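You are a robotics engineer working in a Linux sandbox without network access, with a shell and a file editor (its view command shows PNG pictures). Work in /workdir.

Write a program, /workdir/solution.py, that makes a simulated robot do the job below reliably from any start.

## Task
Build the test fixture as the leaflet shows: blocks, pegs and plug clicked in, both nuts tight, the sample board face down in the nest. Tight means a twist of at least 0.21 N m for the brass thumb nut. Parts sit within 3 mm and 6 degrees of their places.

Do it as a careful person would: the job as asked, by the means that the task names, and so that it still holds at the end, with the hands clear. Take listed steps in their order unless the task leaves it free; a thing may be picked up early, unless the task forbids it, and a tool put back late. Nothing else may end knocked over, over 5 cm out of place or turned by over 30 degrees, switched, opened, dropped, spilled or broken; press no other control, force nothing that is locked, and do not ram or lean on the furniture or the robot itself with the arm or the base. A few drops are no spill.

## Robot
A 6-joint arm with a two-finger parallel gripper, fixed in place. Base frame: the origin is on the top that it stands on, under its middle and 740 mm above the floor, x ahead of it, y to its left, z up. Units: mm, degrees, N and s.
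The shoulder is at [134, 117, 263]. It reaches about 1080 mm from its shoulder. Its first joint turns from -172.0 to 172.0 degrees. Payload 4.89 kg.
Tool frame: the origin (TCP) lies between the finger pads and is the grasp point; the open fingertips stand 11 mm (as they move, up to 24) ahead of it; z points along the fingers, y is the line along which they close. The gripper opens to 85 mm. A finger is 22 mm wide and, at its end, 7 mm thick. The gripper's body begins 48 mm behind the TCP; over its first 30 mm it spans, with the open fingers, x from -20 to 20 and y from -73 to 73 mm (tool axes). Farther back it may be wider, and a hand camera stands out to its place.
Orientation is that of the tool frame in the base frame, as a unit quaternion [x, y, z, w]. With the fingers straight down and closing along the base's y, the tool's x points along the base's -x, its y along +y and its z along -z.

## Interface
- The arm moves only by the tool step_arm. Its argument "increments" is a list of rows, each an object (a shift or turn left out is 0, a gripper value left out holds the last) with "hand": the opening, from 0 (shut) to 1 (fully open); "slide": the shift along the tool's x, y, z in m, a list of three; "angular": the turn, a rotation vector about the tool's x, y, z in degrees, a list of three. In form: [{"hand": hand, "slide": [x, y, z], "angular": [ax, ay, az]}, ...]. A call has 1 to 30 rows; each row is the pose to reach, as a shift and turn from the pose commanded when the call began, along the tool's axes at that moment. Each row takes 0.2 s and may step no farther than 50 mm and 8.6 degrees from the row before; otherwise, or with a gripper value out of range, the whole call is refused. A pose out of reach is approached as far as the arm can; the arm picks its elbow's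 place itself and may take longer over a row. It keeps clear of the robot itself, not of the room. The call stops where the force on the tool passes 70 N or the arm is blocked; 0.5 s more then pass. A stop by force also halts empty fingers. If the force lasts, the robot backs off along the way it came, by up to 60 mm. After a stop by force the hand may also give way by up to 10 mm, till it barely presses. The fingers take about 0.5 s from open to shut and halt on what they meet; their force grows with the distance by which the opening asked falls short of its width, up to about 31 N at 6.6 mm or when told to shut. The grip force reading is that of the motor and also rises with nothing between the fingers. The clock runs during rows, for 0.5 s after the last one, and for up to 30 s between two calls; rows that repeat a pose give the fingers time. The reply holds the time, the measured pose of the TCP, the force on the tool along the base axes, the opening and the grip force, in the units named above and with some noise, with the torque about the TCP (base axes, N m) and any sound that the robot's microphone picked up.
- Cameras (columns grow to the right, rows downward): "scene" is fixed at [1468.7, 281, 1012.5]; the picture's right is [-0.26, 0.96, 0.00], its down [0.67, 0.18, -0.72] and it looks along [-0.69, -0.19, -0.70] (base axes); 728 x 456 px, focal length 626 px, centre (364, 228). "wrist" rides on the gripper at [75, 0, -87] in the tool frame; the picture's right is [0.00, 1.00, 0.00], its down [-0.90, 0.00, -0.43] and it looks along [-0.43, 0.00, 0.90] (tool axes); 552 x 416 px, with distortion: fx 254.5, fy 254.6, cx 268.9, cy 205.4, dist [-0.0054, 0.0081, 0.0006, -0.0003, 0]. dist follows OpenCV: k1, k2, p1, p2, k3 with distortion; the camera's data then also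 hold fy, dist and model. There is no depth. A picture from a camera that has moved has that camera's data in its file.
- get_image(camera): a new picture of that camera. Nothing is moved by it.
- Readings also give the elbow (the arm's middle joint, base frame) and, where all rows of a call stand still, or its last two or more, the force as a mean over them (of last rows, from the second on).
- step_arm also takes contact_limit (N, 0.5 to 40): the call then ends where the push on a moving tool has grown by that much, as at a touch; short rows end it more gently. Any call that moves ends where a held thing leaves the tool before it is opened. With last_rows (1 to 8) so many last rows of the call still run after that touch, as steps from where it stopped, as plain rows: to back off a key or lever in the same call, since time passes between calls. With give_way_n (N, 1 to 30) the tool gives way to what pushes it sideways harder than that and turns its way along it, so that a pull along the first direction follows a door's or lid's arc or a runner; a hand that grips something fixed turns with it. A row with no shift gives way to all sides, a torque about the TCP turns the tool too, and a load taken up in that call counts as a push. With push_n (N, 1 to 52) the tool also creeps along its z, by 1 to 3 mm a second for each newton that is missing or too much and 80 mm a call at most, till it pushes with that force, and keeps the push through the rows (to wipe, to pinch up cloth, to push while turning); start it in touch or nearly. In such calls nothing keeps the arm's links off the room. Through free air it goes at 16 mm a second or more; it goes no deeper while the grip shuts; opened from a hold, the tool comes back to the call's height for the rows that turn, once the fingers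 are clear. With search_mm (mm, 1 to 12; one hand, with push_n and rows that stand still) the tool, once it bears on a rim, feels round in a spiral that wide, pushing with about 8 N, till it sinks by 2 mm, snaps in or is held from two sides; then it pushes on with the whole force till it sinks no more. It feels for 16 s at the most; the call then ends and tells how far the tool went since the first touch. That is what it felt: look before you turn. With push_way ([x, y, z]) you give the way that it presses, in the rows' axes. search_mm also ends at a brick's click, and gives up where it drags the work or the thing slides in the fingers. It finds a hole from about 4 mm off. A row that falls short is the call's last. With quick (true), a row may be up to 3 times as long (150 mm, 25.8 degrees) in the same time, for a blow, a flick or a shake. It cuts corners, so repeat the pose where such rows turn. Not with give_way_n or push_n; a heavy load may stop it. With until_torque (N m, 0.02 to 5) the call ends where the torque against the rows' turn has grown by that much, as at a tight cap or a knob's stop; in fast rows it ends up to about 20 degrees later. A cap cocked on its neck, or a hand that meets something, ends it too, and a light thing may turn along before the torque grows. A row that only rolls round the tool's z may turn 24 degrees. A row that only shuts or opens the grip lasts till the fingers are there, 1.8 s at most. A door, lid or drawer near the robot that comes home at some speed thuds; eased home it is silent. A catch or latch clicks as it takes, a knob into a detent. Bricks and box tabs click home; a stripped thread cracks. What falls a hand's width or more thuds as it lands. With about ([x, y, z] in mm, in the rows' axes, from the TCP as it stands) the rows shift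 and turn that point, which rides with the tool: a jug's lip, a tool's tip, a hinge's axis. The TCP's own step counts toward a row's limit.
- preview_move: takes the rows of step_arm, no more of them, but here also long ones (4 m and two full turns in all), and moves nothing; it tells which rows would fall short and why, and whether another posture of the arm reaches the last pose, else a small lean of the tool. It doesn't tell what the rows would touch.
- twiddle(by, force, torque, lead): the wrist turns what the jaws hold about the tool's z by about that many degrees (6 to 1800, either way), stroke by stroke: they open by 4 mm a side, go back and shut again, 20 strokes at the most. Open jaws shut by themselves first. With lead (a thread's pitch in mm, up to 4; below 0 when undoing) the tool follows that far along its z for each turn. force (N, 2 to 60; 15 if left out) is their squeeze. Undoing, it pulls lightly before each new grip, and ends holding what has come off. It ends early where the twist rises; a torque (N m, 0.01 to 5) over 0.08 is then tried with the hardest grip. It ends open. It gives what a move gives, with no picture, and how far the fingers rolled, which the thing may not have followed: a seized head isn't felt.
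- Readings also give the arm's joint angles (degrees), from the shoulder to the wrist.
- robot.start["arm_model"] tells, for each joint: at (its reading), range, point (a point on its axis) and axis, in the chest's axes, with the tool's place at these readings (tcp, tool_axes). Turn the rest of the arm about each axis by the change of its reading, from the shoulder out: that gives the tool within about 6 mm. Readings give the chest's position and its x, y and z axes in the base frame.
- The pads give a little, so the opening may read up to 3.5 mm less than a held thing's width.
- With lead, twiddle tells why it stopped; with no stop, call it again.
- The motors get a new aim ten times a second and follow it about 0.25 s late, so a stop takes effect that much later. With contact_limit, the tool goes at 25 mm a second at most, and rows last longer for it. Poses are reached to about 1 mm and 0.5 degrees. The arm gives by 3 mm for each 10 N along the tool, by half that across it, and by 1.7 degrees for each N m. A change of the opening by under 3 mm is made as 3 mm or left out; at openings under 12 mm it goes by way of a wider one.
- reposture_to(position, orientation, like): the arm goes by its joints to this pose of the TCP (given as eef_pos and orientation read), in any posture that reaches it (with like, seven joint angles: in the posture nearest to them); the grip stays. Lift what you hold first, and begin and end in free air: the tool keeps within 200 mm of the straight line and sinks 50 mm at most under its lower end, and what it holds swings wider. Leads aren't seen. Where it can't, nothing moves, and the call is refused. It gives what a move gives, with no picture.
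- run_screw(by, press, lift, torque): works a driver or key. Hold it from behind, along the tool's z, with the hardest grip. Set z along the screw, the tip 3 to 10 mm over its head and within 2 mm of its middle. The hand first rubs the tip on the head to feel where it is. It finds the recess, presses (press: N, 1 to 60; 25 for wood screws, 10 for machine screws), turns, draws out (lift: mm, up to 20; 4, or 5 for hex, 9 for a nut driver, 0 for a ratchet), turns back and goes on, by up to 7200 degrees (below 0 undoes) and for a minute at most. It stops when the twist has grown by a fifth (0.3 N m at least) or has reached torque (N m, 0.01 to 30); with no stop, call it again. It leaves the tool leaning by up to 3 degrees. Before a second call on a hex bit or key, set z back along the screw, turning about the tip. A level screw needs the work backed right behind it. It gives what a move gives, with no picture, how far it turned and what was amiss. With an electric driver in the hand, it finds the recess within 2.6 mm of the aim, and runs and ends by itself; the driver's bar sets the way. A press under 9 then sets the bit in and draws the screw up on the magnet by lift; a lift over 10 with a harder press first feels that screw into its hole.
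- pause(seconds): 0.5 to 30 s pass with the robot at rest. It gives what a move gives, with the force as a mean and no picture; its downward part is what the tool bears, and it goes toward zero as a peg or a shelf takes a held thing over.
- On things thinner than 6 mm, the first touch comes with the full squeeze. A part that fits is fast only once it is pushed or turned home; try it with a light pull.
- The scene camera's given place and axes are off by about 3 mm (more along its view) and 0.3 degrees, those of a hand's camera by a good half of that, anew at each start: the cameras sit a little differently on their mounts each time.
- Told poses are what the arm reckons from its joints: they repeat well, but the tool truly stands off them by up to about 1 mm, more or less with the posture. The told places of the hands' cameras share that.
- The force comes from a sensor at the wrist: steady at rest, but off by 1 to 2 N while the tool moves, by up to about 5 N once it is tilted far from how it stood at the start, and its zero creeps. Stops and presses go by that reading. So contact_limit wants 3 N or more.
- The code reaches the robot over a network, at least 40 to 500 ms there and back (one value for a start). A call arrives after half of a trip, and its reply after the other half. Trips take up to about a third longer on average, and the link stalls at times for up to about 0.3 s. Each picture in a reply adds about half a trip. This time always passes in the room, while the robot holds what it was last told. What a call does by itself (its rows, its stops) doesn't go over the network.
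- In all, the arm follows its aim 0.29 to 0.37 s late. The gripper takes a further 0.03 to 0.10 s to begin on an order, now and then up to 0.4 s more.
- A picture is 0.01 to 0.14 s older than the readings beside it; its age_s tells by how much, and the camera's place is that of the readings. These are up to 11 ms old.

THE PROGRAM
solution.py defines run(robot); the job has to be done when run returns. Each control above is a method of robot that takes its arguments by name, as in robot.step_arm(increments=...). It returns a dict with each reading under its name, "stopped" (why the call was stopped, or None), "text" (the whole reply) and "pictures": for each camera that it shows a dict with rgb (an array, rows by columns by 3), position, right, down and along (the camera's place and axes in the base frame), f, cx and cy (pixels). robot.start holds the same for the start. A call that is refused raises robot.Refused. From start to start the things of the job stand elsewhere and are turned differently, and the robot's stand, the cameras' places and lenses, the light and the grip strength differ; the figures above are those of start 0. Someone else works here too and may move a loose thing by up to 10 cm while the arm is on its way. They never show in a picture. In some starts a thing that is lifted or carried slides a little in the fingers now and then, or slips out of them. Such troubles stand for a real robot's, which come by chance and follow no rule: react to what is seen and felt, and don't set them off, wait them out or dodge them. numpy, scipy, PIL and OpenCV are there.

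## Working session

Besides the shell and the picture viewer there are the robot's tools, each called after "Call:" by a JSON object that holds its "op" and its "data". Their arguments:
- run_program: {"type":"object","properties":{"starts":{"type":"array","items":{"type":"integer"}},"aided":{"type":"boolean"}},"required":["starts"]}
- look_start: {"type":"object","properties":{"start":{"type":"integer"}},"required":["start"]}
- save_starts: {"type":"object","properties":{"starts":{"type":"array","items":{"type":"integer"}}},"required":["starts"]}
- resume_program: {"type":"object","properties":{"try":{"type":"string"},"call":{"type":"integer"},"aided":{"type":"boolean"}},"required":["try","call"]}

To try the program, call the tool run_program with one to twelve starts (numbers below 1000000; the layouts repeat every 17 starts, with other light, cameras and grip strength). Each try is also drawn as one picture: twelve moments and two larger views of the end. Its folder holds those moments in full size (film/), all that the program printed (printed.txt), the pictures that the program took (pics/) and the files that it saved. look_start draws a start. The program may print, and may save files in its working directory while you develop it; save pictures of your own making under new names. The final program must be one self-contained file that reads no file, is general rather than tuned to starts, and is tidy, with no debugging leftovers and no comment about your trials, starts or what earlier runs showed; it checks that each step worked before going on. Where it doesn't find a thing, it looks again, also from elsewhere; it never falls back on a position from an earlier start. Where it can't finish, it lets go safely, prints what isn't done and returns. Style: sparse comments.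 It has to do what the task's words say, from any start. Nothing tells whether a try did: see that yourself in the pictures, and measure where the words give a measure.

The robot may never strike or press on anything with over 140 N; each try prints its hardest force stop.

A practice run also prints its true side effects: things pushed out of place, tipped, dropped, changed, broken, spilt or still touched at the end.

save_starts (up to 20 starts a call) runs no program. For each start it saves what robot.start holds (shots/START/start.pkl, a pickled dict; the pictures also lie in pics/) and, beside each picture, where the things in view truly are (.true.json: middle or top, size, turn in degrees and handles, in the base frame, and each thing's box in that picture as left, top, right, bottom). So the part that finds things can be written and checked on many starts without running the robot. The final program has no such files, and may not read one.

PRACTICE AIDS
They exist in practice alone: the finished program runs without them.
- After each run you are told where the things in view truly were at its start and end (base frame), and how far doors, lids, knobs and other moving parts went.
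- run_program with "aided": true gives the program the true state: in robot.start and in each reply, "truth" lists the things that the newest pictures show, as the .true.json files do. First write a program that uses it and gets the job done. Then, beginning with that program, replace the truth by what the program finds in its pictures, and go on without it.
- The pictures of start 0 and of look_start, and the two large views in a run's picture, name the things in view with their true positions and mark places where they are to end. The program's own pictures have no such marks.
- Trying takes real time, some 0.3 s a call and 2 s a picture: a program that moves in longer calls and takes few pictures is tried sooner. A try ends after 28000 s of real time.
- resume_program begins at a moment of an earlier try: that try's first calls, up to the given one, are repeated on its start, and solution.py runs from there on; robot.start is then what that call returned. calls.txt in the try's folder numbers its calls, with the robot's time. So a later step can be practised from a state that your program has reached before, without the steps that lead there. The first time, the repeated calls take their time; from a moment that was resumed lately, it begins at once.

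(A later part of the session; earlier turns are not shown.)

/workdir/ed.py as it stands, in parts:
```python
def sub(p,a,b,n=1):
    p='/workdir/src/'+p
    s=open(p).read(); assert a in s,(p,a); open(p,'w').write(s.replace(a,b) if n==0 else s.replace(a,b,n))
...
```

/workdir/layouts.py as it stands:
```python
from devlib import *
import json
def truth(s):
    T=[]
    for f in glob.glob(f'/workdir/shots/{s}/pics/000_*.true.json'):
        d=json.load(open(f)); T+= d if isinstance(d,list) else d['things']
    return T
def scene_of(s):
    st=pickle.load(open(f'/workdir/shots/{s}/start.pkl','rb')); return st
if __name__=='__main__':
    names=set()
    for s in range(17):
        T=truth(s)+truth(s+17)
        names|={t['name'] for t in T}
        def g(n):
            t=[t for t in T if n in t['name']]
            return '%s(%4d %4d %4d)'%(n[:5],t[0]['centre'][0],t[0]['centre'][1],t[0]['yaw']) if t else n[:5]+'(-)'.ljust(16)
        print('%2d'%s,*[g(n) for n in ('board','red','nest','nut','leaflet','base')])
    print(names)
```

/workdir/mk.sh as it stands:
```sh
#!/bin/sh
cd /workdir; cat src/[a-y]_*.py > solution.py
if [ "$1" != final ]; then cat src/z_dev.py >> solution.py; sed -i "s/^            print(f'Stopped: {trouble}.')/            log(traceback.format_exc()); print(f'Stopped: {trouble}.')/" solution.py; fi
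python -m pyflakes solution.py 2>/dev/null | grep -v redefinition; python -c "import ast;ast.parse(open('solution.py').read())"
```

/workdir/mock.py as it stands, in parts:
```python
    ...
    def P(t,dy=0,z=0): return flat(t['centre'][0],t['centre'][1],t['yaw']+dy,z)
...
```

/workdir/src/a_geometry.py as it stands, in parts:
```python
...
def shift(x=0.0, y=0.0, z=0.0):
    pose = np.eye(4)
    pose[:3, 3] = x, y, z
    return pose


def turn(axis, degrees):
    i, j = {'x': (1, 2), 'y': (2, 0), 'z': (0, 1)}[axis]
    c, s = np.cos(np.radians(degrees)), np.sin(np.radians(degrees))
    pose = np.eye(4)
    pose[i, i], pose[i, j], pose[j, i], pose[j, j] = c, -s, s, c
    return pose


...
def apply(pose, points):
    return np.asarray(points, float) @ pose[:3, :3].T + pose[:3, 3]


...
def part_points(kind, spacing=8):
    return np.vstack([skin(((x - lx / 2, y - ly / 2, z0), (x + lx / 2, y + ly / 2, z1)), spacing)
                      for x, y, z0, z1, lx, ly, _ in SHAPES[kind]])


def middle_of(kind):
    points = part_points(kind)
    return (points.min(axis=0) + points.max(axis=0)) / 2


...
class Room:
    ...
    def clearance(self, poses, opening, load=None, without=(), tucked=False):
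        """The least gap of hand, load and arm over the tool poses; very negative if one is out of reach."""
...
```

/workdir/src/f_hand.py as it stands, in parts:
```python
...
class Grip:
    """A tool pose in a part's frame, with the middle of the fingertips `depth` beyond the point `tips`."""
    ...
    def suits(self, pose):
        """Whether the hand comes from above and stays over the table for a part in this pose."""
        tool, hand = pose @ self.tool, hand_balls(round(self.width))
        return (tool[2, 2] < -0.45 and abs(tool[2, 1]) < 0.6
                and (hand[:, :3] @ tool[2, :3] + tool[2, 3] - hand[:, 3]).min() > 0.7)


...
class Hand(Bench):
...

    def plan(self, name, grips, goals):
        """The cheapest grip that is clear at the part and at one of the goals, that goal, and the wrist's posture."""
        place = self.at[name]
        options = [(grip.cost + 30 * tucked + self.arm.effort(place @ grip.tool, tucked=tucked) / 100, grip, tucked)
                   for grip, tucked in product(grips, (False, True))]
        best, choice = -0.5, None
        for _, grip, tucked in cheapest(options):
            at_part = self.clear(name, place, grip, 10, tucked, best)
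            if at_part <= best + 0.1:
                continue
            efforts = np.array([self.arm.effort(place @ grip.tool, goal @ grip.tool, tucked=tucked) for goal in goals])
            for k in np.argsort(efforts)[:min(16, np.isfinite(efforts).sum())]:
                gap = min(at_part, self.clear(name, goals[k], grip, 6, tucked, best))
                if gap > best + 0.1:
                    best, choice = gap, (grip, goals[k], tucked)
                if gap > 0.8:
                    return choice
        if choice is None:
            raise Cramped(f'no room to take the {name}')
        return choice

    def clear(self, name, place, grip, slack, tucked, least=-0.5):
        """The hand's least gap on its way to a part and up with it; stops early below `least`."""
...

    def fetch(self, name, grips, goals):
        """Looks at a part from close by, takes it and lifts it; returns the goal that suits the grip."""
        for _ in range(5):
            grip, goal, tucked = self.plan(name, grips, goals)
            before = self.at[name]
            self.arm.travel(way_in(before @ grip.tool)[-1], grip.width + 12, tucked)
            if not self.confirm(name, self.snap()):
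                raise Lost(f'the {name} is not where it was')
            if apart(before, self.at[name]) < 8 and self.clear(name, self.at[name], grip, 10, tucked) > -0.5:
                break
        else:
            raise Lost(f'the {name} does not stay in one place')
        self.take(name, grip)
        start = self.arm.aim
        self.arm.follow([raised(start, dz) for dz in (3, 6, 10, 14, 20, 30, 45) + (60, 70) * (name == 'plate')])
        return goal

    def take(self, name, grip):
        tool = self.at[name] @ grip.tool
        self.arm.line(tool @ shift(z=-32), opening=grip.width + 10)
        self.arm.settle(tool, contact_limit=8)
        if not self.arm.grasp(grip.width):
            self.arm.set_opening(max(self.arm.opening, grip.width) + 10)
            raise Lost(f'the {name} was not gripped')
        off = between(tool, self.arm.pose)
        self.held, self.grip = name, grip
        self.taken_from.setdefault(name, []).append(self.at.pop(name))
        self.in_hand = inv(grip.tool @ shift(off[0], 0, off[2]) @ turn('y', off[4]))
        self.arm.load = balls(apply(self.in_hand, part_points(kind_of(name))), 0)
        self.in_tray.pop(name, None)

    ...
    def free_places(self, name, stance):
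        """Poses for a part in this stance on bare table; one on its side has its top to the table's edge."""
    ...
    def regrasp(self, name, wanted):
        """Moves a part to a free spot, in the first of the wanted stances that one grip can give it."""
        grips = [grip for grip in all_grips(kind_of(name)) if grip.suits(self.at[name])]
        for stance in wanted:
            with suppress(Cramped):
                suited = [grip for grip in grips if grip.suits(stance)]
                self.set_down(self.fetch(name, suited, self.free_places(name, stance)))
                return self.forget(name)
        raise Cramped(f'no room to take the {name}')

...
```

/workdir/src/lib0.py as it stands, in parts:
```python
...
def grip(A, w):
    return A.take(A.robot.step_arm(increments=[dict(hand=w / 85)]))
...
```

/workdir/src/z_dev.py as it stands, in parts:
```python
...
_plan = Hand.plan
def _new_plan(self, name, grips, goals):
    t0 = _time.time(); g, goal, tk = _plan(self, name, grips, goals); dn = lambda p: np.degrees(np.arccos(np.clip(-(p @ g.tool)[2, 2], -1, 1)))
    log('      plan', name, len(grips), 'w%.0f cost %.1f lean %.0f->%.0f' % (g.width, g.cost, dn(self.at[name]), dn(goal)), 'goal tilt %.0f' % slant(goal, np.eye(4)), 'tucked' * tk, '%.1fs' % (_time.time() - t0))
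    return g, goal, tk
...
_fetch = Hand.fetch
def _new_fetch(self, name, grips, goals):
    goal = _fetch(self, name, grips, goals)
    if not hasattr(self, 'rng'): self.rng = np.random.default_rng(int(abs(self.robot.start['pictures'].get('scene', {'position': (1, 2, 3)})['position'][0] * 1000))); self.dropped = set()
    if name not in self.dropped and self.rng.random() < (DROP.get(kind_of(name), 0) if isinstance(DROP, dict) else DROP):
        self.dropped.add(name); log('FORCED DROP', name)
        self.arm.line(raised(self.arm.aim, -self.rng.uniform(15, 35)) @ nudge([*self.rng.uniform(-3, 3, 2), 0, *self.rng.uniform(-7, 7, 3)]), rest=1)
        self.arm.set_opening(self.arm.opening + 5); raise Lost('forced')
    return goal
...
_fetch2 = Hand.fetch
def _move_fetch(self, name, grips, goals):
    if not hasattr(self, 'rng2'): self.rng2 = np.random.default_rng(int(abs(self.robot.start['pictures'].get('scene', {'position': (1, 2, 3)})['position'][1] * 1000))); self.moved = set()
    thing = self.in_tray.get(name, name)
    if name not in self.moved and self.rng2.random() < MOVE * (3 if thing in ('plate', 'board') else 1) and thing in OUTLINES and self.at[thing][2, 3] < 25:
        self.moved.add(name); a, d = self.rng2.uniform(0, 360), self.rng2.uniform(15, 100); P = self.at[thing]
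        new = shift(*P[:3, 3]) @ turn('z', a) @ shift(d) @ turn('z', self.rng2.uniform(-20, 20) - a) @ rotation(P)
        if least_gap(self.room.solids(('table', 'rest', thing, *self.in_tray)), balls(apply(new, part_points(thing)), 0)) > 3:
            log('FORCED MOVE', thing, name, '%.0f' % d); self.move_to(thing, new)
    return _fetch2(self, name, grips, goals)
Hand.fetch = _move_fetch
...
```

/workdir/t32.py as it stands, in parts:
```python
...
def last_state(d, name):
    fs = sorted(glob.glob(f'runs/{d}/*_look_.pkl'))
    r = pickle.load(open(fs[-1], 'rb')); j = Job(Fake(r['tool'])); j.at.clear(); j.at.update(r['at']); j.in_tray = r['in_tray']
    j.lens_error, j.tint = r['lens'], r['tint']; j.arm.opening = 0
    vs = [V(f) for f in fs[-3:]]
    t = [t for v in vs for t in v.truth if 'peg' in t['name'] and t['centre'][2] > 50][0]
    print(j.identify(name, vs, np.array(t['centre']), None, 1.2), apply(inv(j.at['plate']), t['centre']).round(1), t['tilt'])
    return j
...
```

```bash
cd /workdir; cat src/e_bench.py; cat sm.sh; cat lg.sh; cat t32.py
```

```text
# ---------------------------------------------------------------- keeping track of the bench

class Bench:
    """Looks at the things and keeps the room's model up to date."""

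    def __init__(self, robot):
        self.robot, self.room = robot, Room()
        self.arm, self.at = Arm(robot, self.room), self.room.at
        self.lens_error, self.tint, self.scene_pose = np.zeros(6), None, None
        self.last_seen, self.done = {}, []
        self.in_tray = {name: tray for tray, pockets in POCKETS.items() for name in pockets}

    def snap(self):
        picture = self.robot.get_image(camera='wrist')['pictures']['wrist']
        view = View(picture, self.arm.pose, self.arm.opening)
        if self.tint is None:
            self.tint = tint_of([view.rgb])
        view.correct(self.lens_error)
        view.balance(self.tint)
        return view

    def viewpoint(self, point, distance, headings, tilts=(0, 10, 20, 30, 45)):
        """A free tool pose from which the hand's camera sees the point; headings count from the base's."""
        options = []
        for heading, tilt in product(headings, tilts):
            tool = turn('z', yaw_of(self.at['base']) + heading) @ DOWN @ turn('y', tilt)
            eye = tool @ LENS @ turn('y', 14)
            goal = shift(*(point - apply(eye, (0, 0, distance)))) @ tool
            options.append((10 * abs(tilt) + self.arm.effort(goal), goal))
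        options.sort(key=lambda option: option[0])
        return next((goal for _, goal in options if self.room.clearance([goal], 0) > 10), None)

    def look(self, point, distance, headings=range(0, 360, 45), **options):
        goal = self.viewpoint(point, distance, headings, **options)
        if goal is None:
            raise Trouble('no place to look from')
        self.arm.travel(goal, 0)
        return self.snap()

    def overview(self, x, y=20):
        return self.look(apply(self.at['base'], (x, y, 0)), 440, (90, -90))

    def first_look(self):
        """Finds base and leaflet with the scene camera, then looks closer on the side away from the robot."""
        picture = self.robot.start['pictures']['scene']
        for height in (0, 340, 460, 580):
            if height:
                self.arm.line(raised(self.arm.aim, max(height - self.arm.aim[2, 3], 20)), step=30)
                picture = self.robot.get_image(camera='scene')['pictures']['scene']
            scene = View(picture)
            base, score = match([scene], PATTERNS['base'], np.eye(4), (1800, 1800), range(0, 180, 5), 5.0)
            if score > 0.7:
                break
        if score < 0.4:
            raise Trouble('the base is not in sight')
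        base = base @ turn('z', 0 if inv(base)[1, 3] > 0 else 180)
        self.at['base'] = base = fit_flat([scene], OUTLINES['base'], base, reaches=(8, 6, 3, 2))[0]
        self.at['leaflet'] = leaflet = find_leaflet([scene], base)[0]
        if self.arm.aim[2, 3] < 330:
            self.arm.line(raised(self.arm.aim, 340 - self.arm.aim[2, 3]), step=30)
        for y in range(20, 200, 30):
            goal = self.viewpoint(apply(base, (270 + y, y, 0)), 440, (90, -90))
            if goal is not None and shoulder_gap(leaflet, inverse(goal)[:1]) > 8:
                break
        view = self.overview(270 + y, y)
        seen, quality = fit_flat([view], OUTLINES['base'], base, reaches=(10, 6, 3, 2))
        if quality > 0.6:
            self.at['base'], scene.pose = seen, seen @ inv(base) @ scene.pose
        self.at['leaflet'], self.scene_pose = find_leaflet([scene, view], self.at['base'])[0], scene.pose
        self.find_things([view], ('spring tray', 'plate'))
        return view

    def measure_base(self, far):
        """Measures the base and the hand camera's mounting; returns views of the whole bench."""
        for x in (0, 60, -60):
            views = [far, self.overview(x)]
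            self.at['base'], score = find_base(views[1:], self.at['base'], (120, 120))
            middle = apply(self.at['base'], (0, 0, BASE_TOP))
            close = []
            for heading in (90, 0, 180, -90):
                if len(close) < 3 and self.viewpoint(middle, 230, (heading,), (-10, 0)) is not None:
                    close.append(self.look(middle, 230, (heading,), tilts=(-10, 0)))
            views.append(self.overview(-270))
            self.tint = tint_of([view.rgb for view in views])
            for view in views:
                view.balance(self.tint)
            self.at['base'], self.lens_error, quality = calibrate(views + close, self.at['base'])
            if score > 0.7 and quality > 0.7:
                return views
        raise Trouble('the base could not be measured')

    def find_things(self, views, names):
        """Notes where trays, plate and board are; returns the names of those that the views do not show."""
        missing = []
        for name in names:
            others = [other for other in ('base', 'spring tray', 'block tray') if other != name]
            period = 360 if name in ('plate', 'board') else 180
            pose, score = match(views, PATTERNS[name], self.at['base'], (1200, 700), range(0, period, 5), 3.0,
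                                self.room.off(others))
            if score > LEAST_SCORE[name]:
                pose = raised(pose, TRAY_TOP + 2) if name == 'board' else pose
                pose = fit_flat(views, OUTLINES[name], pose)[0]
                if name in POCKETS:
                    pose = max((pose, pose @ turn('z', 180)), key=lambda way: self.filling(name, way, views))
                self.move_to(name, pose)
            else:
                missing.append(name)
        return missing

    def find_kit(self, views):
        missing = self.find_things(views, ('spring tray', 'block tray', 'plate', 'board'))
        for row in (20, -90, 110):
            if missing:
                missing = self.find_things(self.survey(row), missing)
        if missing:
            raise Trouble(f'the {missing[0]} is not in sight')

    def filling(self, tray, pose, views):
        """How well the colours on a tray agree with the parts that should be in it."""
        return sum(np.prod(view.share(CORES[kind_of(name)][0], apply(pose @ shift(*POCKETS[tray][name]), core(name))))
                   for name, holder in self.in_tray.items() if holder == tray for view in views)

    def move_to(self, name, pose):
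        self.at[name] = pose
        if name == 'board' and 'rest' not in self.at:
            self.at['rest'] = raised(pose, -pose[2, 3])
        for part, tray in self.in_tray.items():
            if tray == name:
                self.at[part] = pose @ shift(*POCKETS[tray][part])

    def survey(self, row=20):
        """Views of the whole bench."""
        here, views = apply(inv(self.at['base']), self.arm.aim[:3, 3])[0], []
        for x in sorted((-270, 0, 290), key=lambda x: abs(x - here)):
            with suppress(Trouble):
                views.append(self.overview(x, row))
        return views

    def see_leaflet(self):
        scene = View(self.robot.get_image(camera='scene')['pictures']['scene'])
        scene.pose = self.scene_pose
        pose, quality = find_leaflet([scene], self.at['base'])
        if quality > 0.55 and apart(pose, self.at['leaflet']) > 12:
            self.at['leaflet'] = pose

    def confirm(self, name, view):
        """Corrects a part's pose from a close view; False if it is not where it was."""
        thing = self.in_tray.get(name, name)
        if thing in OUTLINES:
            pose, quality = fit_flat([view], self.outline_of(thing), self.at[thing], reaches=(8, 4, 2, 2))
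            if quality > 0.5 and apart(pose, self.at[thing]) < 20:
                self.move_to(thing, pose)
            elif thing != name:
                return False
        self.prepare([view], name)
        (pose,), _, (quality,) = climb([view], kind_of(name), self.at[name][None], np.array((2, 2, 0, 0, 0, 2)))
        if quality > 0.8 and (thing == 'spring tray' or apart(pose, self.at[name]) > 3.5):
            self.move_to(thing, pose if thing == name else shift(*(pose - self.at[name])[:2, 3]) @ self.at[thing])
        return quality > 0.6

    def prepare(self, views, name):
        """Tells the views what else is in them; the base's posts and the board's plain back may hold the part."""
        kind = kind_of(name)
        shown = [name, 'base'] if kind == 'spring' else [name]
        if kind not in ('coupler', 'plate') and self.at.get('board', DOWN)[2, 2] < 0:
            shown.append('board')
        for view in views:
            view.expect({other: pose for other, pose in self.at.items() if other not in shown})

    def outline_of(self, name):
        return OUTLINES['back' if name == 'board' and self.at[name][2, 2] < 0 else name]

    def look_round(self, point, distance):
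        """Slanting views of a point from up to three sides."""
        views = {}
        for tilts, heading in product(((-25,), (-10, 0), (10, 20)), (90, -30, -150, -90, 30, 150)):
            if len(views) < 3 and heading not in views:
                try:
                    views[heading] = self.look(point, distance, (heading,), tilts=tilts)
                except Bump:
                    self.arm.line(raised(self.arm.aim, 100))
                    break
                except Trouble:
                    continue
        return list(views.values())

    def spots(self, name, views, around, size):
        """The points at which a part may be, best first."""
        if name not in OUTLINES:
            points = likely_spots(views, kind_of(name), around, size, self.room.solids())
        else:
            patterns = [PATTERNS[name]]
            if name == 'board':
                patterns += [board_pattern(up, z) for up in (True, False) for z in (6, 36, 76)]
            else:
                patterns += [[(colour, z + dz, *rest) for colour, z, *rest in patterns[0]] for dz in (35, 70)]
            found = [match(views, pattern, shift(*around[:2]), (2 * size, 2 * size), range(0, 360, 10), 3.0)
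                     for pattern in patterns]
            heights = [pattern[0][1] for pattern in patterns]
            points = [apply(pose, (*middle_of(name)[:2], z)) for (pose, score), z
                      in sorted(zip(found, heights), key=lambda entry: -entry[0][1]) if score > 0.25]
        return list(islice(filter(self.on_bench, points), 4))

    def on_bench(self, point, margin=0):
        x, y, _ = apply(inv(self.at['base']), point)
        return abs(x) < 470 - margin and -225 + margin < y < 330

    def holder_moved(self, name):
        """Looks for the tray that a part should be in; True if it now stands elsewhere."""
        before = self.at[name]
        if name in self.in_tray:
            self.find_things(self.survey(), [self.in_tray[name]])
        return apart(before, self.at[name]) > 4

    def forget(self, name):
        """Takes a part off the map, so that it is looked for anew."""
        self.in_tray.pop(name, None)
        self.last_seen[name] = apply(self.at.pop(name), middle_of(kind_of(name)))

    def locate(self, name, goal):
        """Looks for a part that has fallen or been moved: round the point where it last was, then everywhere."""
        last, near = self.last_seen[name], 300 if name == 'plate' else 180
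        for size, row, least in ((130, None, 1.4), (600, 20, 1.4), (200, None, 1.2), (600, -90, 1.2), (600, 110, 1.2)):
            around = last if row is None else self.at['base'][:3, 3]
            views = self.look_round(around, near + size - 110) if row is None else self.survey(row)
            if row is not None:
                self.find_things(views, POCKETS)
            self.prepare(views, name)
            for point in self.spots(name, views, around, size):
                close = views if size < 150 and norm((point - last)[:2]) < 30 else self.look_round(point, near)
                if len(close) > 1 and self.identify(name, close, point, goal, least):
                    return
        raise Stuck(f'the {name} cannot be found')

    def identify(self, name, views, point, goal, least):
        """Notes how a part lies near the point, if it is there."""
        kind = kind_of(name)
        self.prepare(views, name)
        pockets = {tray: self.at[tray] @ shift(*POCKETS[tray][name]) for tray in POCKETS if name in POCKETS[tray]}
        seats = [seat for seat in (*pockets.values(), goal) if seat is not None and norm(seat[:2, 3] - point[:2]) < 25]
        pose, quality = pose_near(views, kind, point, self.room.floors(point), seats)
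        gap = distances(apply(pose, part_points(kind, 4)), *self.room.solids()).min()
        there = [other for other, place in self.at.items() if kind_of(other) in CORES
                 and distances(apply(pose, middle_of(kind))[None], *solids_of({other: place})).min() < 2.5]
        if quality < least or not -10 < gap < 6 or any(other in self.done for other in there):
            return False
        for other in there:
            self.forget(other)
        self.at[name] = pose
        if name in OUTLINES:
            pose, quality = fit_flat(views, self.outline_of(name), pose)
            self.at[name] = pose if quality > 0.5 else self.at[name]
        if name == 'plate':
            x, quality = fit(views, lambda x: posed(pose @ nudge(x), OUTLINES[name]), np.zeros(6), (8, 4, 2, 2))
            if quality > 0.5 and max(slant(way, np.eye(4)) for way in (pose, pose @ nudge(x))) > 1.5:
                self.at[name] = pose @ nudge(x)
        for tray, seat in pockets.items():
            if self.sits(name, seat):
                self.at[name], self.in_tray[name] = seat, tray
        return True

    def sits(self, name, place):
        kind, pose = kind_of(name), self.at[name]
        period = {'spring': 1, 'nut': 1, 'peg': 90, 'plate': 360, 'board': 360}.get(kind, 180)
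        return (norm(apply(pose, middle_of(kind)) - apply(place, middle_of(kind))) < 3 and slant(pose, place) < 6
                and abs(wrap(yaw_of(pose) - yaw_of(place), period)) < 6)
#!/bin/sh
for d in runs/$1_*; do echo "== $d $(tail -2 $d/printed.txt | tr '\n' ' ')"; grep -h "FORCED FALL\|TROUBLE\|POSE" $d/log.txt | grep -v "'forced'\|no place to look" | sed 's/FORCED //; s/TROUBLE //; s/ err \[.*\] true/ true/; s/<thread_on//; s/ [0-9]*s$//' | cut -c1-${2:-90} | tr '\n' '|'; echo; done
#!/bin/sh
grep -v "^ *File\|^    [^ ]\|^     *[~^]*$" runs/$1/log.txt | sed 's/; the commanded pose now.*//; s/the force on the tool changed by as much as was asked/TOUCH/; s/contact_limit/cl/; s/<flip_board//; s/<board_to_edge//; s/<turn_board_over//; s/set_opening/so/; s/, /,/g; s/joints allow a turn[^]]*]//' | cut -c1-${2:-200}
from mock import *
def last_state(d, name):
    fs = sorted(glob.glob(f'runs/{d}/*_look_.pkl'))
    r = pickle.load(open(fs[-1], 'rb')); j = Job(Fake(r['tool'])); j.at.clear(); j.at.update(r['at']); j.in_tray = r['in_tray']
    j.lens_error, j.tint = r['lens'], r['tint']; j.arm.opening = 0
    vs = [V(f) for f in fs[-3:]]
    t = [t for v in vs for t in v.truth if 'peg' in t['name'] and t['centre'][2] > 50][0]
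    print(j.identify(name, vs, np.array(t['centre']), None, 1.2), apply(inv(j.at['plate']), t['centre']).round(1), t['tilt'])
    return j
for d in ('054_start123', '054_start127', '055_start130'):
    j = last_state(d, 'peg 1'); P = j.at['peg 1']
    for slack in (10, 6, 4):
        G = [g for g in all_grips('peg') if g.suits(P)]
        c = np.array([j.room.clearance([P @ g.tool], g.width + slack, None, ('peg 1',)) for g in G])
        print(d, slack, len(G), np.sort(c)[::-1][:6].round(1), (c > -0.4).sum())
```

```bash
cd /workdir; cat mock.py; cat >> t32.py <<'E'
    print(P.round(2)); print(apply(P, part_points('peg'))[:,2].min())
E
timeout 500 python t32.py
```

```text
from layouts import *
BASES=pickle.load(open('/workdir/bases.pkl','rb'))
def layout(s):
    T=truth(s)+truth(s+17); at={}
    def g(n): return [t for t in T if n in t['name']]
    def P(t,dy=0,z=0): return flat(t['centre'][0],t['centre'][1],t['yaw']+dy,z)
    right=s in (1,8,11)
    at['base']=flat(320,-462,90) if right else flat(465,83,45)
    at['board']=P(g('board')[0],90,16)
    at['plate']=P(g('nest')[0])
    r,y=g('red')[0],g('yellow')[0]; d=np.subtract(y['centre'],r['centre'])
    at['block tray']=flat(*r['centre'][:2],np.degrees(np.arctan2(d[1],d[0])))
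    nuts=np.unique([t['centre'][:2] for t in g('nut')],axis=0); pegs=np.unique([t['centre'][:2] for t in g('peg')],axis=0); sp=np.unique([t['centre'][:2] for t in g('spring')],axis=0)
    yaw=g('nut')[0]['yaw']; m=nuts.mean(0); 
    best=None
    for a in (yaw,yaw+180):
        p=flat(*m,a)@shift(-82.5)
        e=np.abs(apply(inv(p),np.c_[sp,np.zeros(len(sp))])[:,1]-25).mean()+abs(apply(inv(p),np.c_[sp,np.zeros(len(sp))])[:,0].mean()+25)/10
        if best is None or e<best[0]: best=(e,p)
    at['spring tray']=best[1]
    return at
class Fake:
    class Refused(Exception): pass
    def __init__(self,pose): self.pose=pose; self.o=85; self.start=self.reply(); self.rows=0
    def reply(self,text='',stopped=None):
        return dict(eef_pos=list(self.pose[:3,3]),orientation=list(Rotation.from_matrix(self.pose[:3,:3]).as_quat()),opening=self.o,wrist_force=[0,0,0],torque=[0,0,0],text=text,stopped=stopped)
def job_for(s,at=None):
    j=Job(Fake(shift(450,0,340)@DOWN)); at=at or layout(s)
    j.at['base']=at['base']
    for n in ('board','plate','block tray','spring tray'): j.move_to(n,at[n])
    return j
def job_from(f):
    r=pickle.load(open(sorted(glob.glob(f))[0],'rb')); j=Job(Fake(r['tool'])); j.at.clear(); j.at.update(r['at']); j.in_tray=r['in_tray']; j.lens_error,j.tint=r['lens'],r['tint']; j.arm.opening=r['opening']
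    if r['held']: j.hold(r['held'],r['in_hand'])
    return j
def why(j,goal,o):
    A=j.arm; start=A.aim; cl=lambda p:j.room.clearance(p,o,A.load)
    print('ends',cl([start]),cl([goal]),inverse(start).round(),inverse(goal).round())
    for lift in (0,50,90,140,200,280):
        level=min(start[2,3],goal[2,3])+lift
        first,last=(raised(e,max(0,level-e[2,3])) for e in (start,goal))
        q0,q1=inverse(first),inverse(last); ac=A.sweep(q0,q1,0)
        print(lift,'minz %.0f/%.0f'%(min(p[2,3] for p in ac),level),cl(ac),cl(straight(start,first,25,8)),cl(straight(last,goal,25,8)),q0.round(),q1.round())
def V(f):
    v=loadv(sorted(glob.glob(f))[0]); v.correct(v.r['lens']); v.balance(v.r['tint'] if v.r['tint'] is not None else tint_of([v.rgb])); return v
_outline=outline
def outline_n(c,z,w,n=8):
    rows=[]
    for a,b in zip(np.array(c,float),np.roll(c,-1,axis=0)):
        L=norm(b-a)
        for t in np.linspace(.12,.88,n): rows.append([*(a+t*(b-a)),z,*((b-a)/L),0,0,0,-w])
    return np.array(rows)
def Vs(f): return [V(g) for g in sorted(glob.glob(f))]
def crop(v,models,P,half=70,sc=3):
    u=(v.project(np.array(P)[None])[0]*sc).astype(int); im=draw(v,models,sc,False); h=half*sc
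    im=cv2.copyMakeBorder(im,h,h,h,h,cv2.BORDER_CONSTANT); u=np.clip(u,0,(552*sc,416*sc)); return im[u[1]:u[1]+2*h,u[0]:u[0]+2*h]
True [-3.5 10.1  7. ] 90
054_start123 10 0 [] 0
054_start123 6 0 [] 0
054_start123 4 0 [] 0
[[  0.42  -0.56   0.71 440.57]
 [  0.51  -0.51  -0.7   78.05]
 [  0.75   0.66   0.07  62.56]
 [  0.     0.     0.     1.  ]]
52.70188852917863
True [-18.2 -11.2   8. ] 103
054_start127 10 0 [] 0
054_start127 6 0 [] 0
054_start127 4 0 [] 0
[[   0.02   -0.32    0.95  329.19]
 [  -0.72   -0.66   -0.21 -498.13]
 [   0.69   -0.68   -0.24   66.08]
 [   0.      0.      0.      1.  ]]
53.329893152053124
True [-21.   10.6   4. ] 7
055_start130 10 1750 [-0.8 -0.8 -1.  -1.  -1.  -1. ] 0
055_start130 6 1750 [-0.9 -0.9 -0.9 -0.9 -0.9 -0.9] 0
055_start130 4 1750 [0. 0. 0. 0. 0. 0.] 245
[[  -1.      0.02   -0.01  307.9 ]
 [  -0.01   -0.99   -0.11 -500.45]
 [  -0.01   -0.11    0.99   55.44]
 [   0.      0.      0.      1.  ]]
47.015348695573984
```

```bash
cd /workdir; cat src/d_pose.py
```

```text
# ---------------------------------------------------------------- a part's pose from its colours

# the colour of each prism in a part's shape; the row of pins has none, one sees through it
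LOOKS = {'red': ('red', 'black', None), 'yellow': ('yellow', 'black', None), 'blue': ('blue', 'black', None),
         'coupler': ('grey', 'black', 'orange'), 'plug': ('plug', 'black', 'plug'), 'peg': ('white',) * 3,
         'spring': ('spring',), 'nut': ('nut', 'nut'), 'board': ('face', 'face', 'any', 'black'),
         'plate': ('dark', 'white', 'orange', 'dark')}
BORES = {'nut': [disc(8, 0, 15)], 'spring': [disc(9.5, 0, SPRING_HIGH)]}
EDGE_WEIGHT = 4
DIRECTIONS = skin(((-3, -3, -3), (3, 3, 3)), 1) / norm(skin(((-3, -3, -3), (3, 3, 3)), 1), axis=1, keepdims=True)


@lru_cache(maxsize=None)
def patches(kind):
    """Small patches of a part's surface: places, normals times area, colours, and the directions they show from."""
    spacing = {'plate': 9, 'board': 4.5, 'plug': 3.6}.get(kind, 2.8)
    places, normals, colours = [], [], []
    for (x, y, z0, z1, lx, ly, round_), colour in zip(SHAPES[kind], LOOKS[kind]):
        size = np.array([lx, ly, z1 - z0])
        for axis, side in product(range(3) if colour not in (None, 'any') else (), (-1, 1)):
            ticks = [(np.arange(n) + 0.5) * 2 / n - 1 for n in np.ceil(size / spacing)]
            ticks[axis] = [side]
            unit = np.array(list(product(*ticks)), float)
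            normal = np.eye(3)[[axis] * len(unit)] * side * np.prod(size) / size[axis] / len(unit)
            if round_:
                shrink = (np.abs(unit[:, :2]).max(axis=1) + 1e-9) / (norm(unit[:, :2], axis=1) + 1e-9)
                unit[:, :2] *= shrink[:, None]
                normal = (normal if axis == 2 else unit * (1, 1, 0) * norm(normal[0])) * shrink[:, None] ** 2
            places.append(unit * size / 2 + (x, y, (z0 + z1) / 2))
            normals.append(normal)
            colours += ['back' if colour == 'face' and (axis, side) == (2, -1) else colour] * len(unit)
    places = np.vstack(places)
    return places, np.vstack(normals), np.array(colours), shown_from(kind, places)


@lru_cache(maxsize=None)
def creases(kind):
    """Short pieces of a part's edges: their middles, their spans, and the directions they show from."""
    spacing, pieces = {'plate': 9, 'board': 4.5}.get(kind, 3), []
    solids = [solid for solid, colour in zip(SHAPES[kind], LOOKS[kind]) if colour]
    for x, y, z0, z1, lx, ly, round_ in solids + BORES.get(kind, []):
        angle = np.linspace(0, 2 * np.pi, 17) if round_ else np.pi * np.arange(1, 10, 2) / 4
        rim = np.c_[np.cos(angle), np.sin(angle)] * (lx, ly) / (2 if round_ else 2 ** 0.5) + (x, y)
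        low, high = (np.c_[rim, np.full(len(rim), z)] for z in (z0, z1))
        edges = [*zip(high, high[1:]), *zip(low, low[1:]), *zip(low[1:], () if round_ else high[1:])]
        for a, b in edges if z1 - z0 > 3 else edges[:len(rim) - 1]:
            count = int(np.ceil(norm(b - a) / spacing))
            pieces += [(a + (b - a) * (k + 0.5) / count, (b - a) / count) for k in range(count)]
    places, spans = np.array(pieces).transpose(1, 0, 2)
    return places, spans, shown_from(kind, places)


def shown_from(kind, places):
    solids = [column[[colour is not None for colour in LOOKS[kind]]] for column in solids_of({kind: np.eye(4)})]
    rays = DIRECTIONS[:, None] * np.geomspace(1, 30, 10)[:, None]
    gaps = np.array([distances((places[:, None] + ray).reshape(-1, 3), *solids).min(axis=0) for ray in rays])
    return gaps.reshape(len(rays), len(places), -1).min(axis=2) > -0.1


def edge_agreement(views, kind, poses):
    """For each pose: the length of the part's edges that the pictures show, and the length that they should."""
    places, spans, shown = creases(kind)
    right, whole = np.zeros(len(poses)), np.zeros(len(poses))
    turned = poses[:, :3, :3].transpose(0, 2, 1)
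    for view in views:
        eye = (turned @ (view.pose[:3, 3] - poses[:, :3, 3])[..., None])[..., 0]
        pixels = view.project(places @ turned + poses[:, None, :3, 3])
        du, dv = np.moveaxis(view.project((places + spans) @ turned + poses[:, None, :3, 3]) - pixels, -1, 0)
        length, seen = np.hypot(du, dv) + 1e-6, shown[np.argmax(eye @ DIRECTIONS.T, axis=1)]
        cosine, sine = np.moveaxis(view.pick(view.grain(), pixels), -1, 0)
        right += (seen * ((du * du - dv * dv) * cosine + 2 * du * dv * sine) / length).sum(axis=1)
        whole += (seen * length * view.shows(pixels)).sum(axis=1)
    return right, whole


def agreement(views, kind, poses):
    """For each pose: the picture area of the part with the right colours less that with wrong ones, and the sum."""
    places, normals, colours, shown = patches(kind)
    right, whole = np.zeros(len(poses)), np.zeros(len(poses))
    turned = poses[:, :3, :3].transpose(0, 2, 1)
    for view in views:
        eye = (turned @ (view.pose[:3, 3] - poses[:, :3, 3])[..., None])[..., 0]
        facing = np.maximum(eye @ normals.T - (places * normals).sum(axis=1), 0)
        area = facing * shown[np.argmax(eye @ DIRECTIONS.T, axis=1)] * view.focal.prod()
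        area /= ((eye ** 2).sum(axis=1)[:, None] - 2 * eye @ places.T + (places ** 2).sum(axis=1)) ** 1.5
        pixels = view.project(places @ turned + poses[:, None, :3, 3])
        for colour in set(colours):
            these = colours == colour
            vote = view.pick(view.votes(colour), pixels[:, these])
            if colour == 'white':
                # only faces that look up are brighter than the table
                upward = poses[:, 2, :3] @ normals[these].T / norm(normals[these], axis=1)
                area[:, these] *= np.clip(2 * upward, 0.05, 1)
            right += (area[:, these] * vote).sum(axis=1)
        whole += (area * view.shows(pixels)).sum(axis=1)
    return right, whole


def climb(views, kind, poses, spread, rounds=12, brood=30):
    """Improves each pose by random steps about the part's middle, of about `spread` (mm, degrees) at first.

    Returns the poses, best first, their scores, and their qualities: 1.5 or more for a part in plain view.
    """
    random, middle = np.random.default_rng(0), middle_of(kind)
    for scale in np.geomspace(1, 0.06, rounds):
        steps = random.normal(size=(len(poses), brood, 6)) * spread * scale
        steps[:, 0] = 0
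        steps[:, 1::3, :3] *= 0.2
        steps[:, 2::3, 3:] *= 0.2
        slides, spins = steps.reshape(-1, 2, 3).transpose(1, 0, 2)
        tries = np.repeat(poses, brood, axis=0)
        centres = tries[:, :3, :3] @ middle + tries[:, :3, 3] + slides
        tries[:, :3, :3] = Rotation.from_rotvec(spins, degrees=True).as_matrix() @ tries[:, :3, :3]
        tries[:, :3, 3] = centres - tries[:, :3, :3] @ middle
        (colour, area), (edge, length) = agreement(views, kind, tries), edge_agreement(views, kind, tries)
        score = colour + EDGE_WEIGHT * edge
        best = np.arange(len(poses)) * brood + score.reshape(-1, brood).argmax(axis=1)
        poses = tries[best]
    best = best[np.argsort(-score[best])]
    return tries[best], score[best], (colour / np.maximum(area, 30) + EDGE_WEIGHT * edge / np.maximum(length, 30))[best]


def stances(kind):
    """The ways a part can rest on a level top, the wanted one first, with its middle over the origin."""
    ways = [np.eye(4), turn('y', 90), turn('y', -90), turn('x', 90), turn('x', -90), turn('x', 180)]
    ways = {'plate': ways[:1], 'board': [FACE_DOWN, ways[0]], 'spring': ways[:2], 'nut': [ways[0], ways[1], ways[5]],
            'peg': [ways[0], ways[1], ways[5]]}.get(kind, ways)
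    return [shift(*-apply(way, middle_of(kind))[:2], -apply(way, part_points(kind))[:, 2].min()) @ way for way in ways]


def pose_near(views, kind, point, floors, seats=()):
    """The pose of a part whose middle is near the point, and its quality.

    It is likely to rest on one of the floors or to sit in one of the seats, but may lean on something.
    """
    def search(poses, spread):
        poses = poses[np.argsort(-agreement(views, kind, poses)[0])]
        for count, scale, rounds, brood in ((150, 1, 5, 8), (24, 0.6, 8, 14), (4, 0.3, 10, 30)):
            poses, score, quality = climb(views, kind, poses[:count], np.array(spread) * scale, rounds, brood)
        return poses, score[0], quality[0]

    resting = [flat(*point[:2], yaw, floor) @ way
               for floor, way, yaw in product(floors, stances(kind), range(0, 360, 15))]
    resting = search(np.array(resting + list(seats)), (5, 5, 0, 0, 0, 10))[0]
    _, score, quality = climb(views, kind, resting[:1], np.array((1, 1, 1, 0, 0, 1)))
    if kind == 'plate':
        tips = product((-20, 0, 20), (-20, 0, 20), range(0, 360, 15))
        spins, spread = np.array([turn('x', a) @ turn('y', b) @ turn('z', c) for a, b, c in tips]), (14, 10)
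    else:
        spins, spread = np.tile(np.eye(4), (500, 1, 1)), (4, 15)
        spins[:, :3, :3] = Rotation.random(500, random_state=0).as_matrix()
    leaning = search(np.r_[resting, shift(*point) @ spins @ shift(*-middle_of(kind))], np.repeat(spread, 3))
    return (resting[0], quality[0]) if score[0] > 0.93 * leaning[1] else (leaning[0][0], leaning[2])


def likely_spots(views, kind, around, size, solids):
    """Points just clear of the solids where the views agree on a part's telling colour, best first."""
    colour, radius = CORES[kind][:2]
    x, y = np.meshgrid(*[np.arange(-size, size + 1, 3.0)] * 2)
    grid = np.array([np.stack([x + around[0], y + around[1], 0 * x + z], axis=-1) for z in range(6, 90, 7)])
    score, count = np.zeros(grid.shape[:3]), np.zeros(grid.shape[:3])
    for view in views:
        scale = view.focal[0] / view.pose[2, 3]
        field = view.field(colour) + (0.6 * view.field('black') if kind == 'coupler' else 0)
        blurred = cv2.GaussianBlur(field * view.free, (0, 0), radius * scale)
        for k, level in enumerate(grid):
            pixels = view.project(level)
            score[k] += view.pick(blurred, pixels)
            count[k] += view.shows(pixels)
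    score = (score / (count + 1) * (1 - 0.3 * np.hypot(x, y) / size) - grid[..., 2] / 2000).ravel()
    order = np.argsort(-score)[:min(20000, (score > 0.08).sum())]
    points = grid.reshape(-1, 3)[order]
    points = points[np.abs(distances(points, *solids).min(axis=0) - 15) < 13]
    while len(points):
        yield points[0]
        points = points[norm(points[:, :2] - points[0, :2], axis=1) > 25]
```

```bash
cd /workdir; cat > t33.py <<'E'
exec(open('t32.py').read().split("for d in")[0])
def ends(kind):
    pts = part_points(kind); L = np.ptp(pts[:,2]); out=[]
    for roll, tilt, depth in product(range(0,360,15), (0,), (5,3,1,-1)):
        g = Grip(L, (0,0,0), 0, 0, depth, 5-depth)
        for side in (90,-90):
            h = Grip(L, (0,0,0), 0, 0, depth, 5-depth)
            h.tool = shift(*middle_of(kind)) @ turn('z', roll) @ turn('x', side) @ g.tool
            out.append(h)
    return out
for d in ('054_start123', '054_start127'):
    j = last_state(d, 'peg 1'); P = j.at['peg 1']
    for slack in (10, 6, 4):
        G = [g for g in ends('peg') if g.suits(P)]
        c = np.array([j.room.clearance([P @ g.tool], g.width + slack, None, ('peg 1',)) for g in G])
        print(d, slack, len(G), np.sort(c)[::-1][:6].round(1), (c > -0.4).sum())
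E
timeout 500 python t33.py; ls runs/054_start123/*look_.png | tail -3; ls runs/054_start127/*look_.png | tail -3
```

```text
True [-3.5 10.1  7. ] 90
054_start123 10 64 [-3.7 -3.7 -3.8 -3.8 -4.  -4. ] 0
054_start123 6 64 [-3.5 -3.5 -4.  -4.  -4.  -4. ] 0
054_start123 4 64 [-3.1 -3.1 -3.1 -3.1 -3.1 -3.1] 0
True [-18.2 -11.2   8. ] 103
054_start127 10 72 [-3.9 -3.9 -4.1 -4.1 -4.2 -4.2] 0
054_start127 6 72 [-3.8 -3.8 -4.1 -4.1 -4.1 -4.1] 0
054_start127 4 72 [-3.2 -3.2 -4.  -4.  -4.  -4. ] 0
runs/054_start123/082_look_.png
runs/054_start123/083_look_.png
runs/054_start123/084_look_.png
runs/054_start127/074_look_.png
runs/054_start127/075_look_.png
runs/054_start127/076_look_.png
```

```bash
cd /workdir; cat ed.py; cp -r src src_bak38; python - <<'E'
from ed import *
import inspect
print(inspect.signature(sub))
E
```

```text
def sub(p,a,b,n=1):
    p='/workdir/src/'+p
    s=open(p).read(); assert a in s,(p,a); open(p,'w').write(s.replace(a,b) if n==0 else s.replace(a,b,n))
def cut(p,a,b,new):
    p='/workdir/src/'+p
    s=open(p).read(); i=s.index(a); j=s.index(b,i) if b else len(s); open(p,'w').write(s[:i]+new+s[j:])
(p, a, b, n=1)
```

```bash
cd /workdir; python - <<'E'
from ed import *
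f='f_hand.py'
sub(f,"def plan(self, name, grips, goals):","def plan(self, name, grips, goals, slack):")
sub(f,"at_part = self.clear(name, place, grip, 10, tucked, best)","at_part = self.clear(name, place, grip, slack, tucked, best)")
sub(f,"def fetch(self, name, grips, goals):","def fetch(self, name, grips, goals, slack=10):")
sub(f,"self.plan(name, grips, goals)","self.plan(name, grips, goals, slack)")
sub(f,"grip.width + 12, tucked)","grip.width + slack + 2, tucked)")
sub(f,"self.clear(name, self.at[name], grip, 10, tucked) > -0.5","self.clear(name, self.at[name], grip, slack, tucked) > -0.5")
sub(f,"        self.take(name, grip)\n","        self.take(name, grip, slack)\n")
sub(f,"def take(self, name, grip):","def take(self, name, grip, slack=10):")
sub(f,"opening=grip.width + 10)","opening=grip.width + slack)")
sub(f,"max(self.arm.opening, grip.width) + 10)","max(self.arm.opening, grip.width) + slack)")
sub(f,"        for stance in wanted:\n","        for slack, stance in product((10, 4), wanted):\n")
sub(f,"self.free_places(name, stance)))\n                return","self.free_places(name, stance), slack))\n                return")
z='z_dev.py'
sub(z,"def _new_plan(self, name, grips, goals):","def _new_plan(self, name, grips, goals, slack):")
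sub(z,"_plan(self, name, grips, goals); dn","_plan(self, name, grips, goals, slack); dn")
sub(z,"'tucked' * tk,","'tucked' * tk, 'slack', slack,")
sub(z,"def _new_fetch(self, name, grips, goals):\n    goal = _fetch(self, name, grips, goals)","def _new_fetch(self, name, grips, goals, *a):\n    goal = _fetch(self, name, grips, goals, *a)")
sub(z,"def _move_fetch(self, name, grips, goals):","def _move_fetch(self, name, grips, goals, *rest):")
sub(z,"return _fetch2(self, name, grips, goals)","return _fetch2(self, name, grips, goals, *rest)")
E
./mk.sh; diff <(cat src_bak38/f_hand.py) src/f_hand.py | grep '^>' 
```

```text
>     def plan(self, name, grips, goals, slack):
>             at_part = self.clear(name, place, grip, slack, tucked, best)
>     def fetch(self, name, grips, goals, slack=10):
>             grip, goal, tucked = self.plan(name, grips, goals, slack)
>             self.arm.travel(way_in(before @ grip.tool)[-1], grip.width + slack + 2, tucked)
>             if apart(before, self.at[name]) < 8 and self.clear(name, self.at[name], grip, slack, tucked) > -0.5:
>         self.take(name, grip, slack)
>     def take(self, name, grip, slack=10):
>         self.arm.line(tool @ shift(z=-32), opening=grip.width + slack)
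>             self.arm.set_opening(max(self.arm.opening, grip.width) + slack)
>         for slack, stance in product((10, 4), wanted):
>                 self.set_down(self.fetch(name, suited, self.free_places(name, stance), slack))
```

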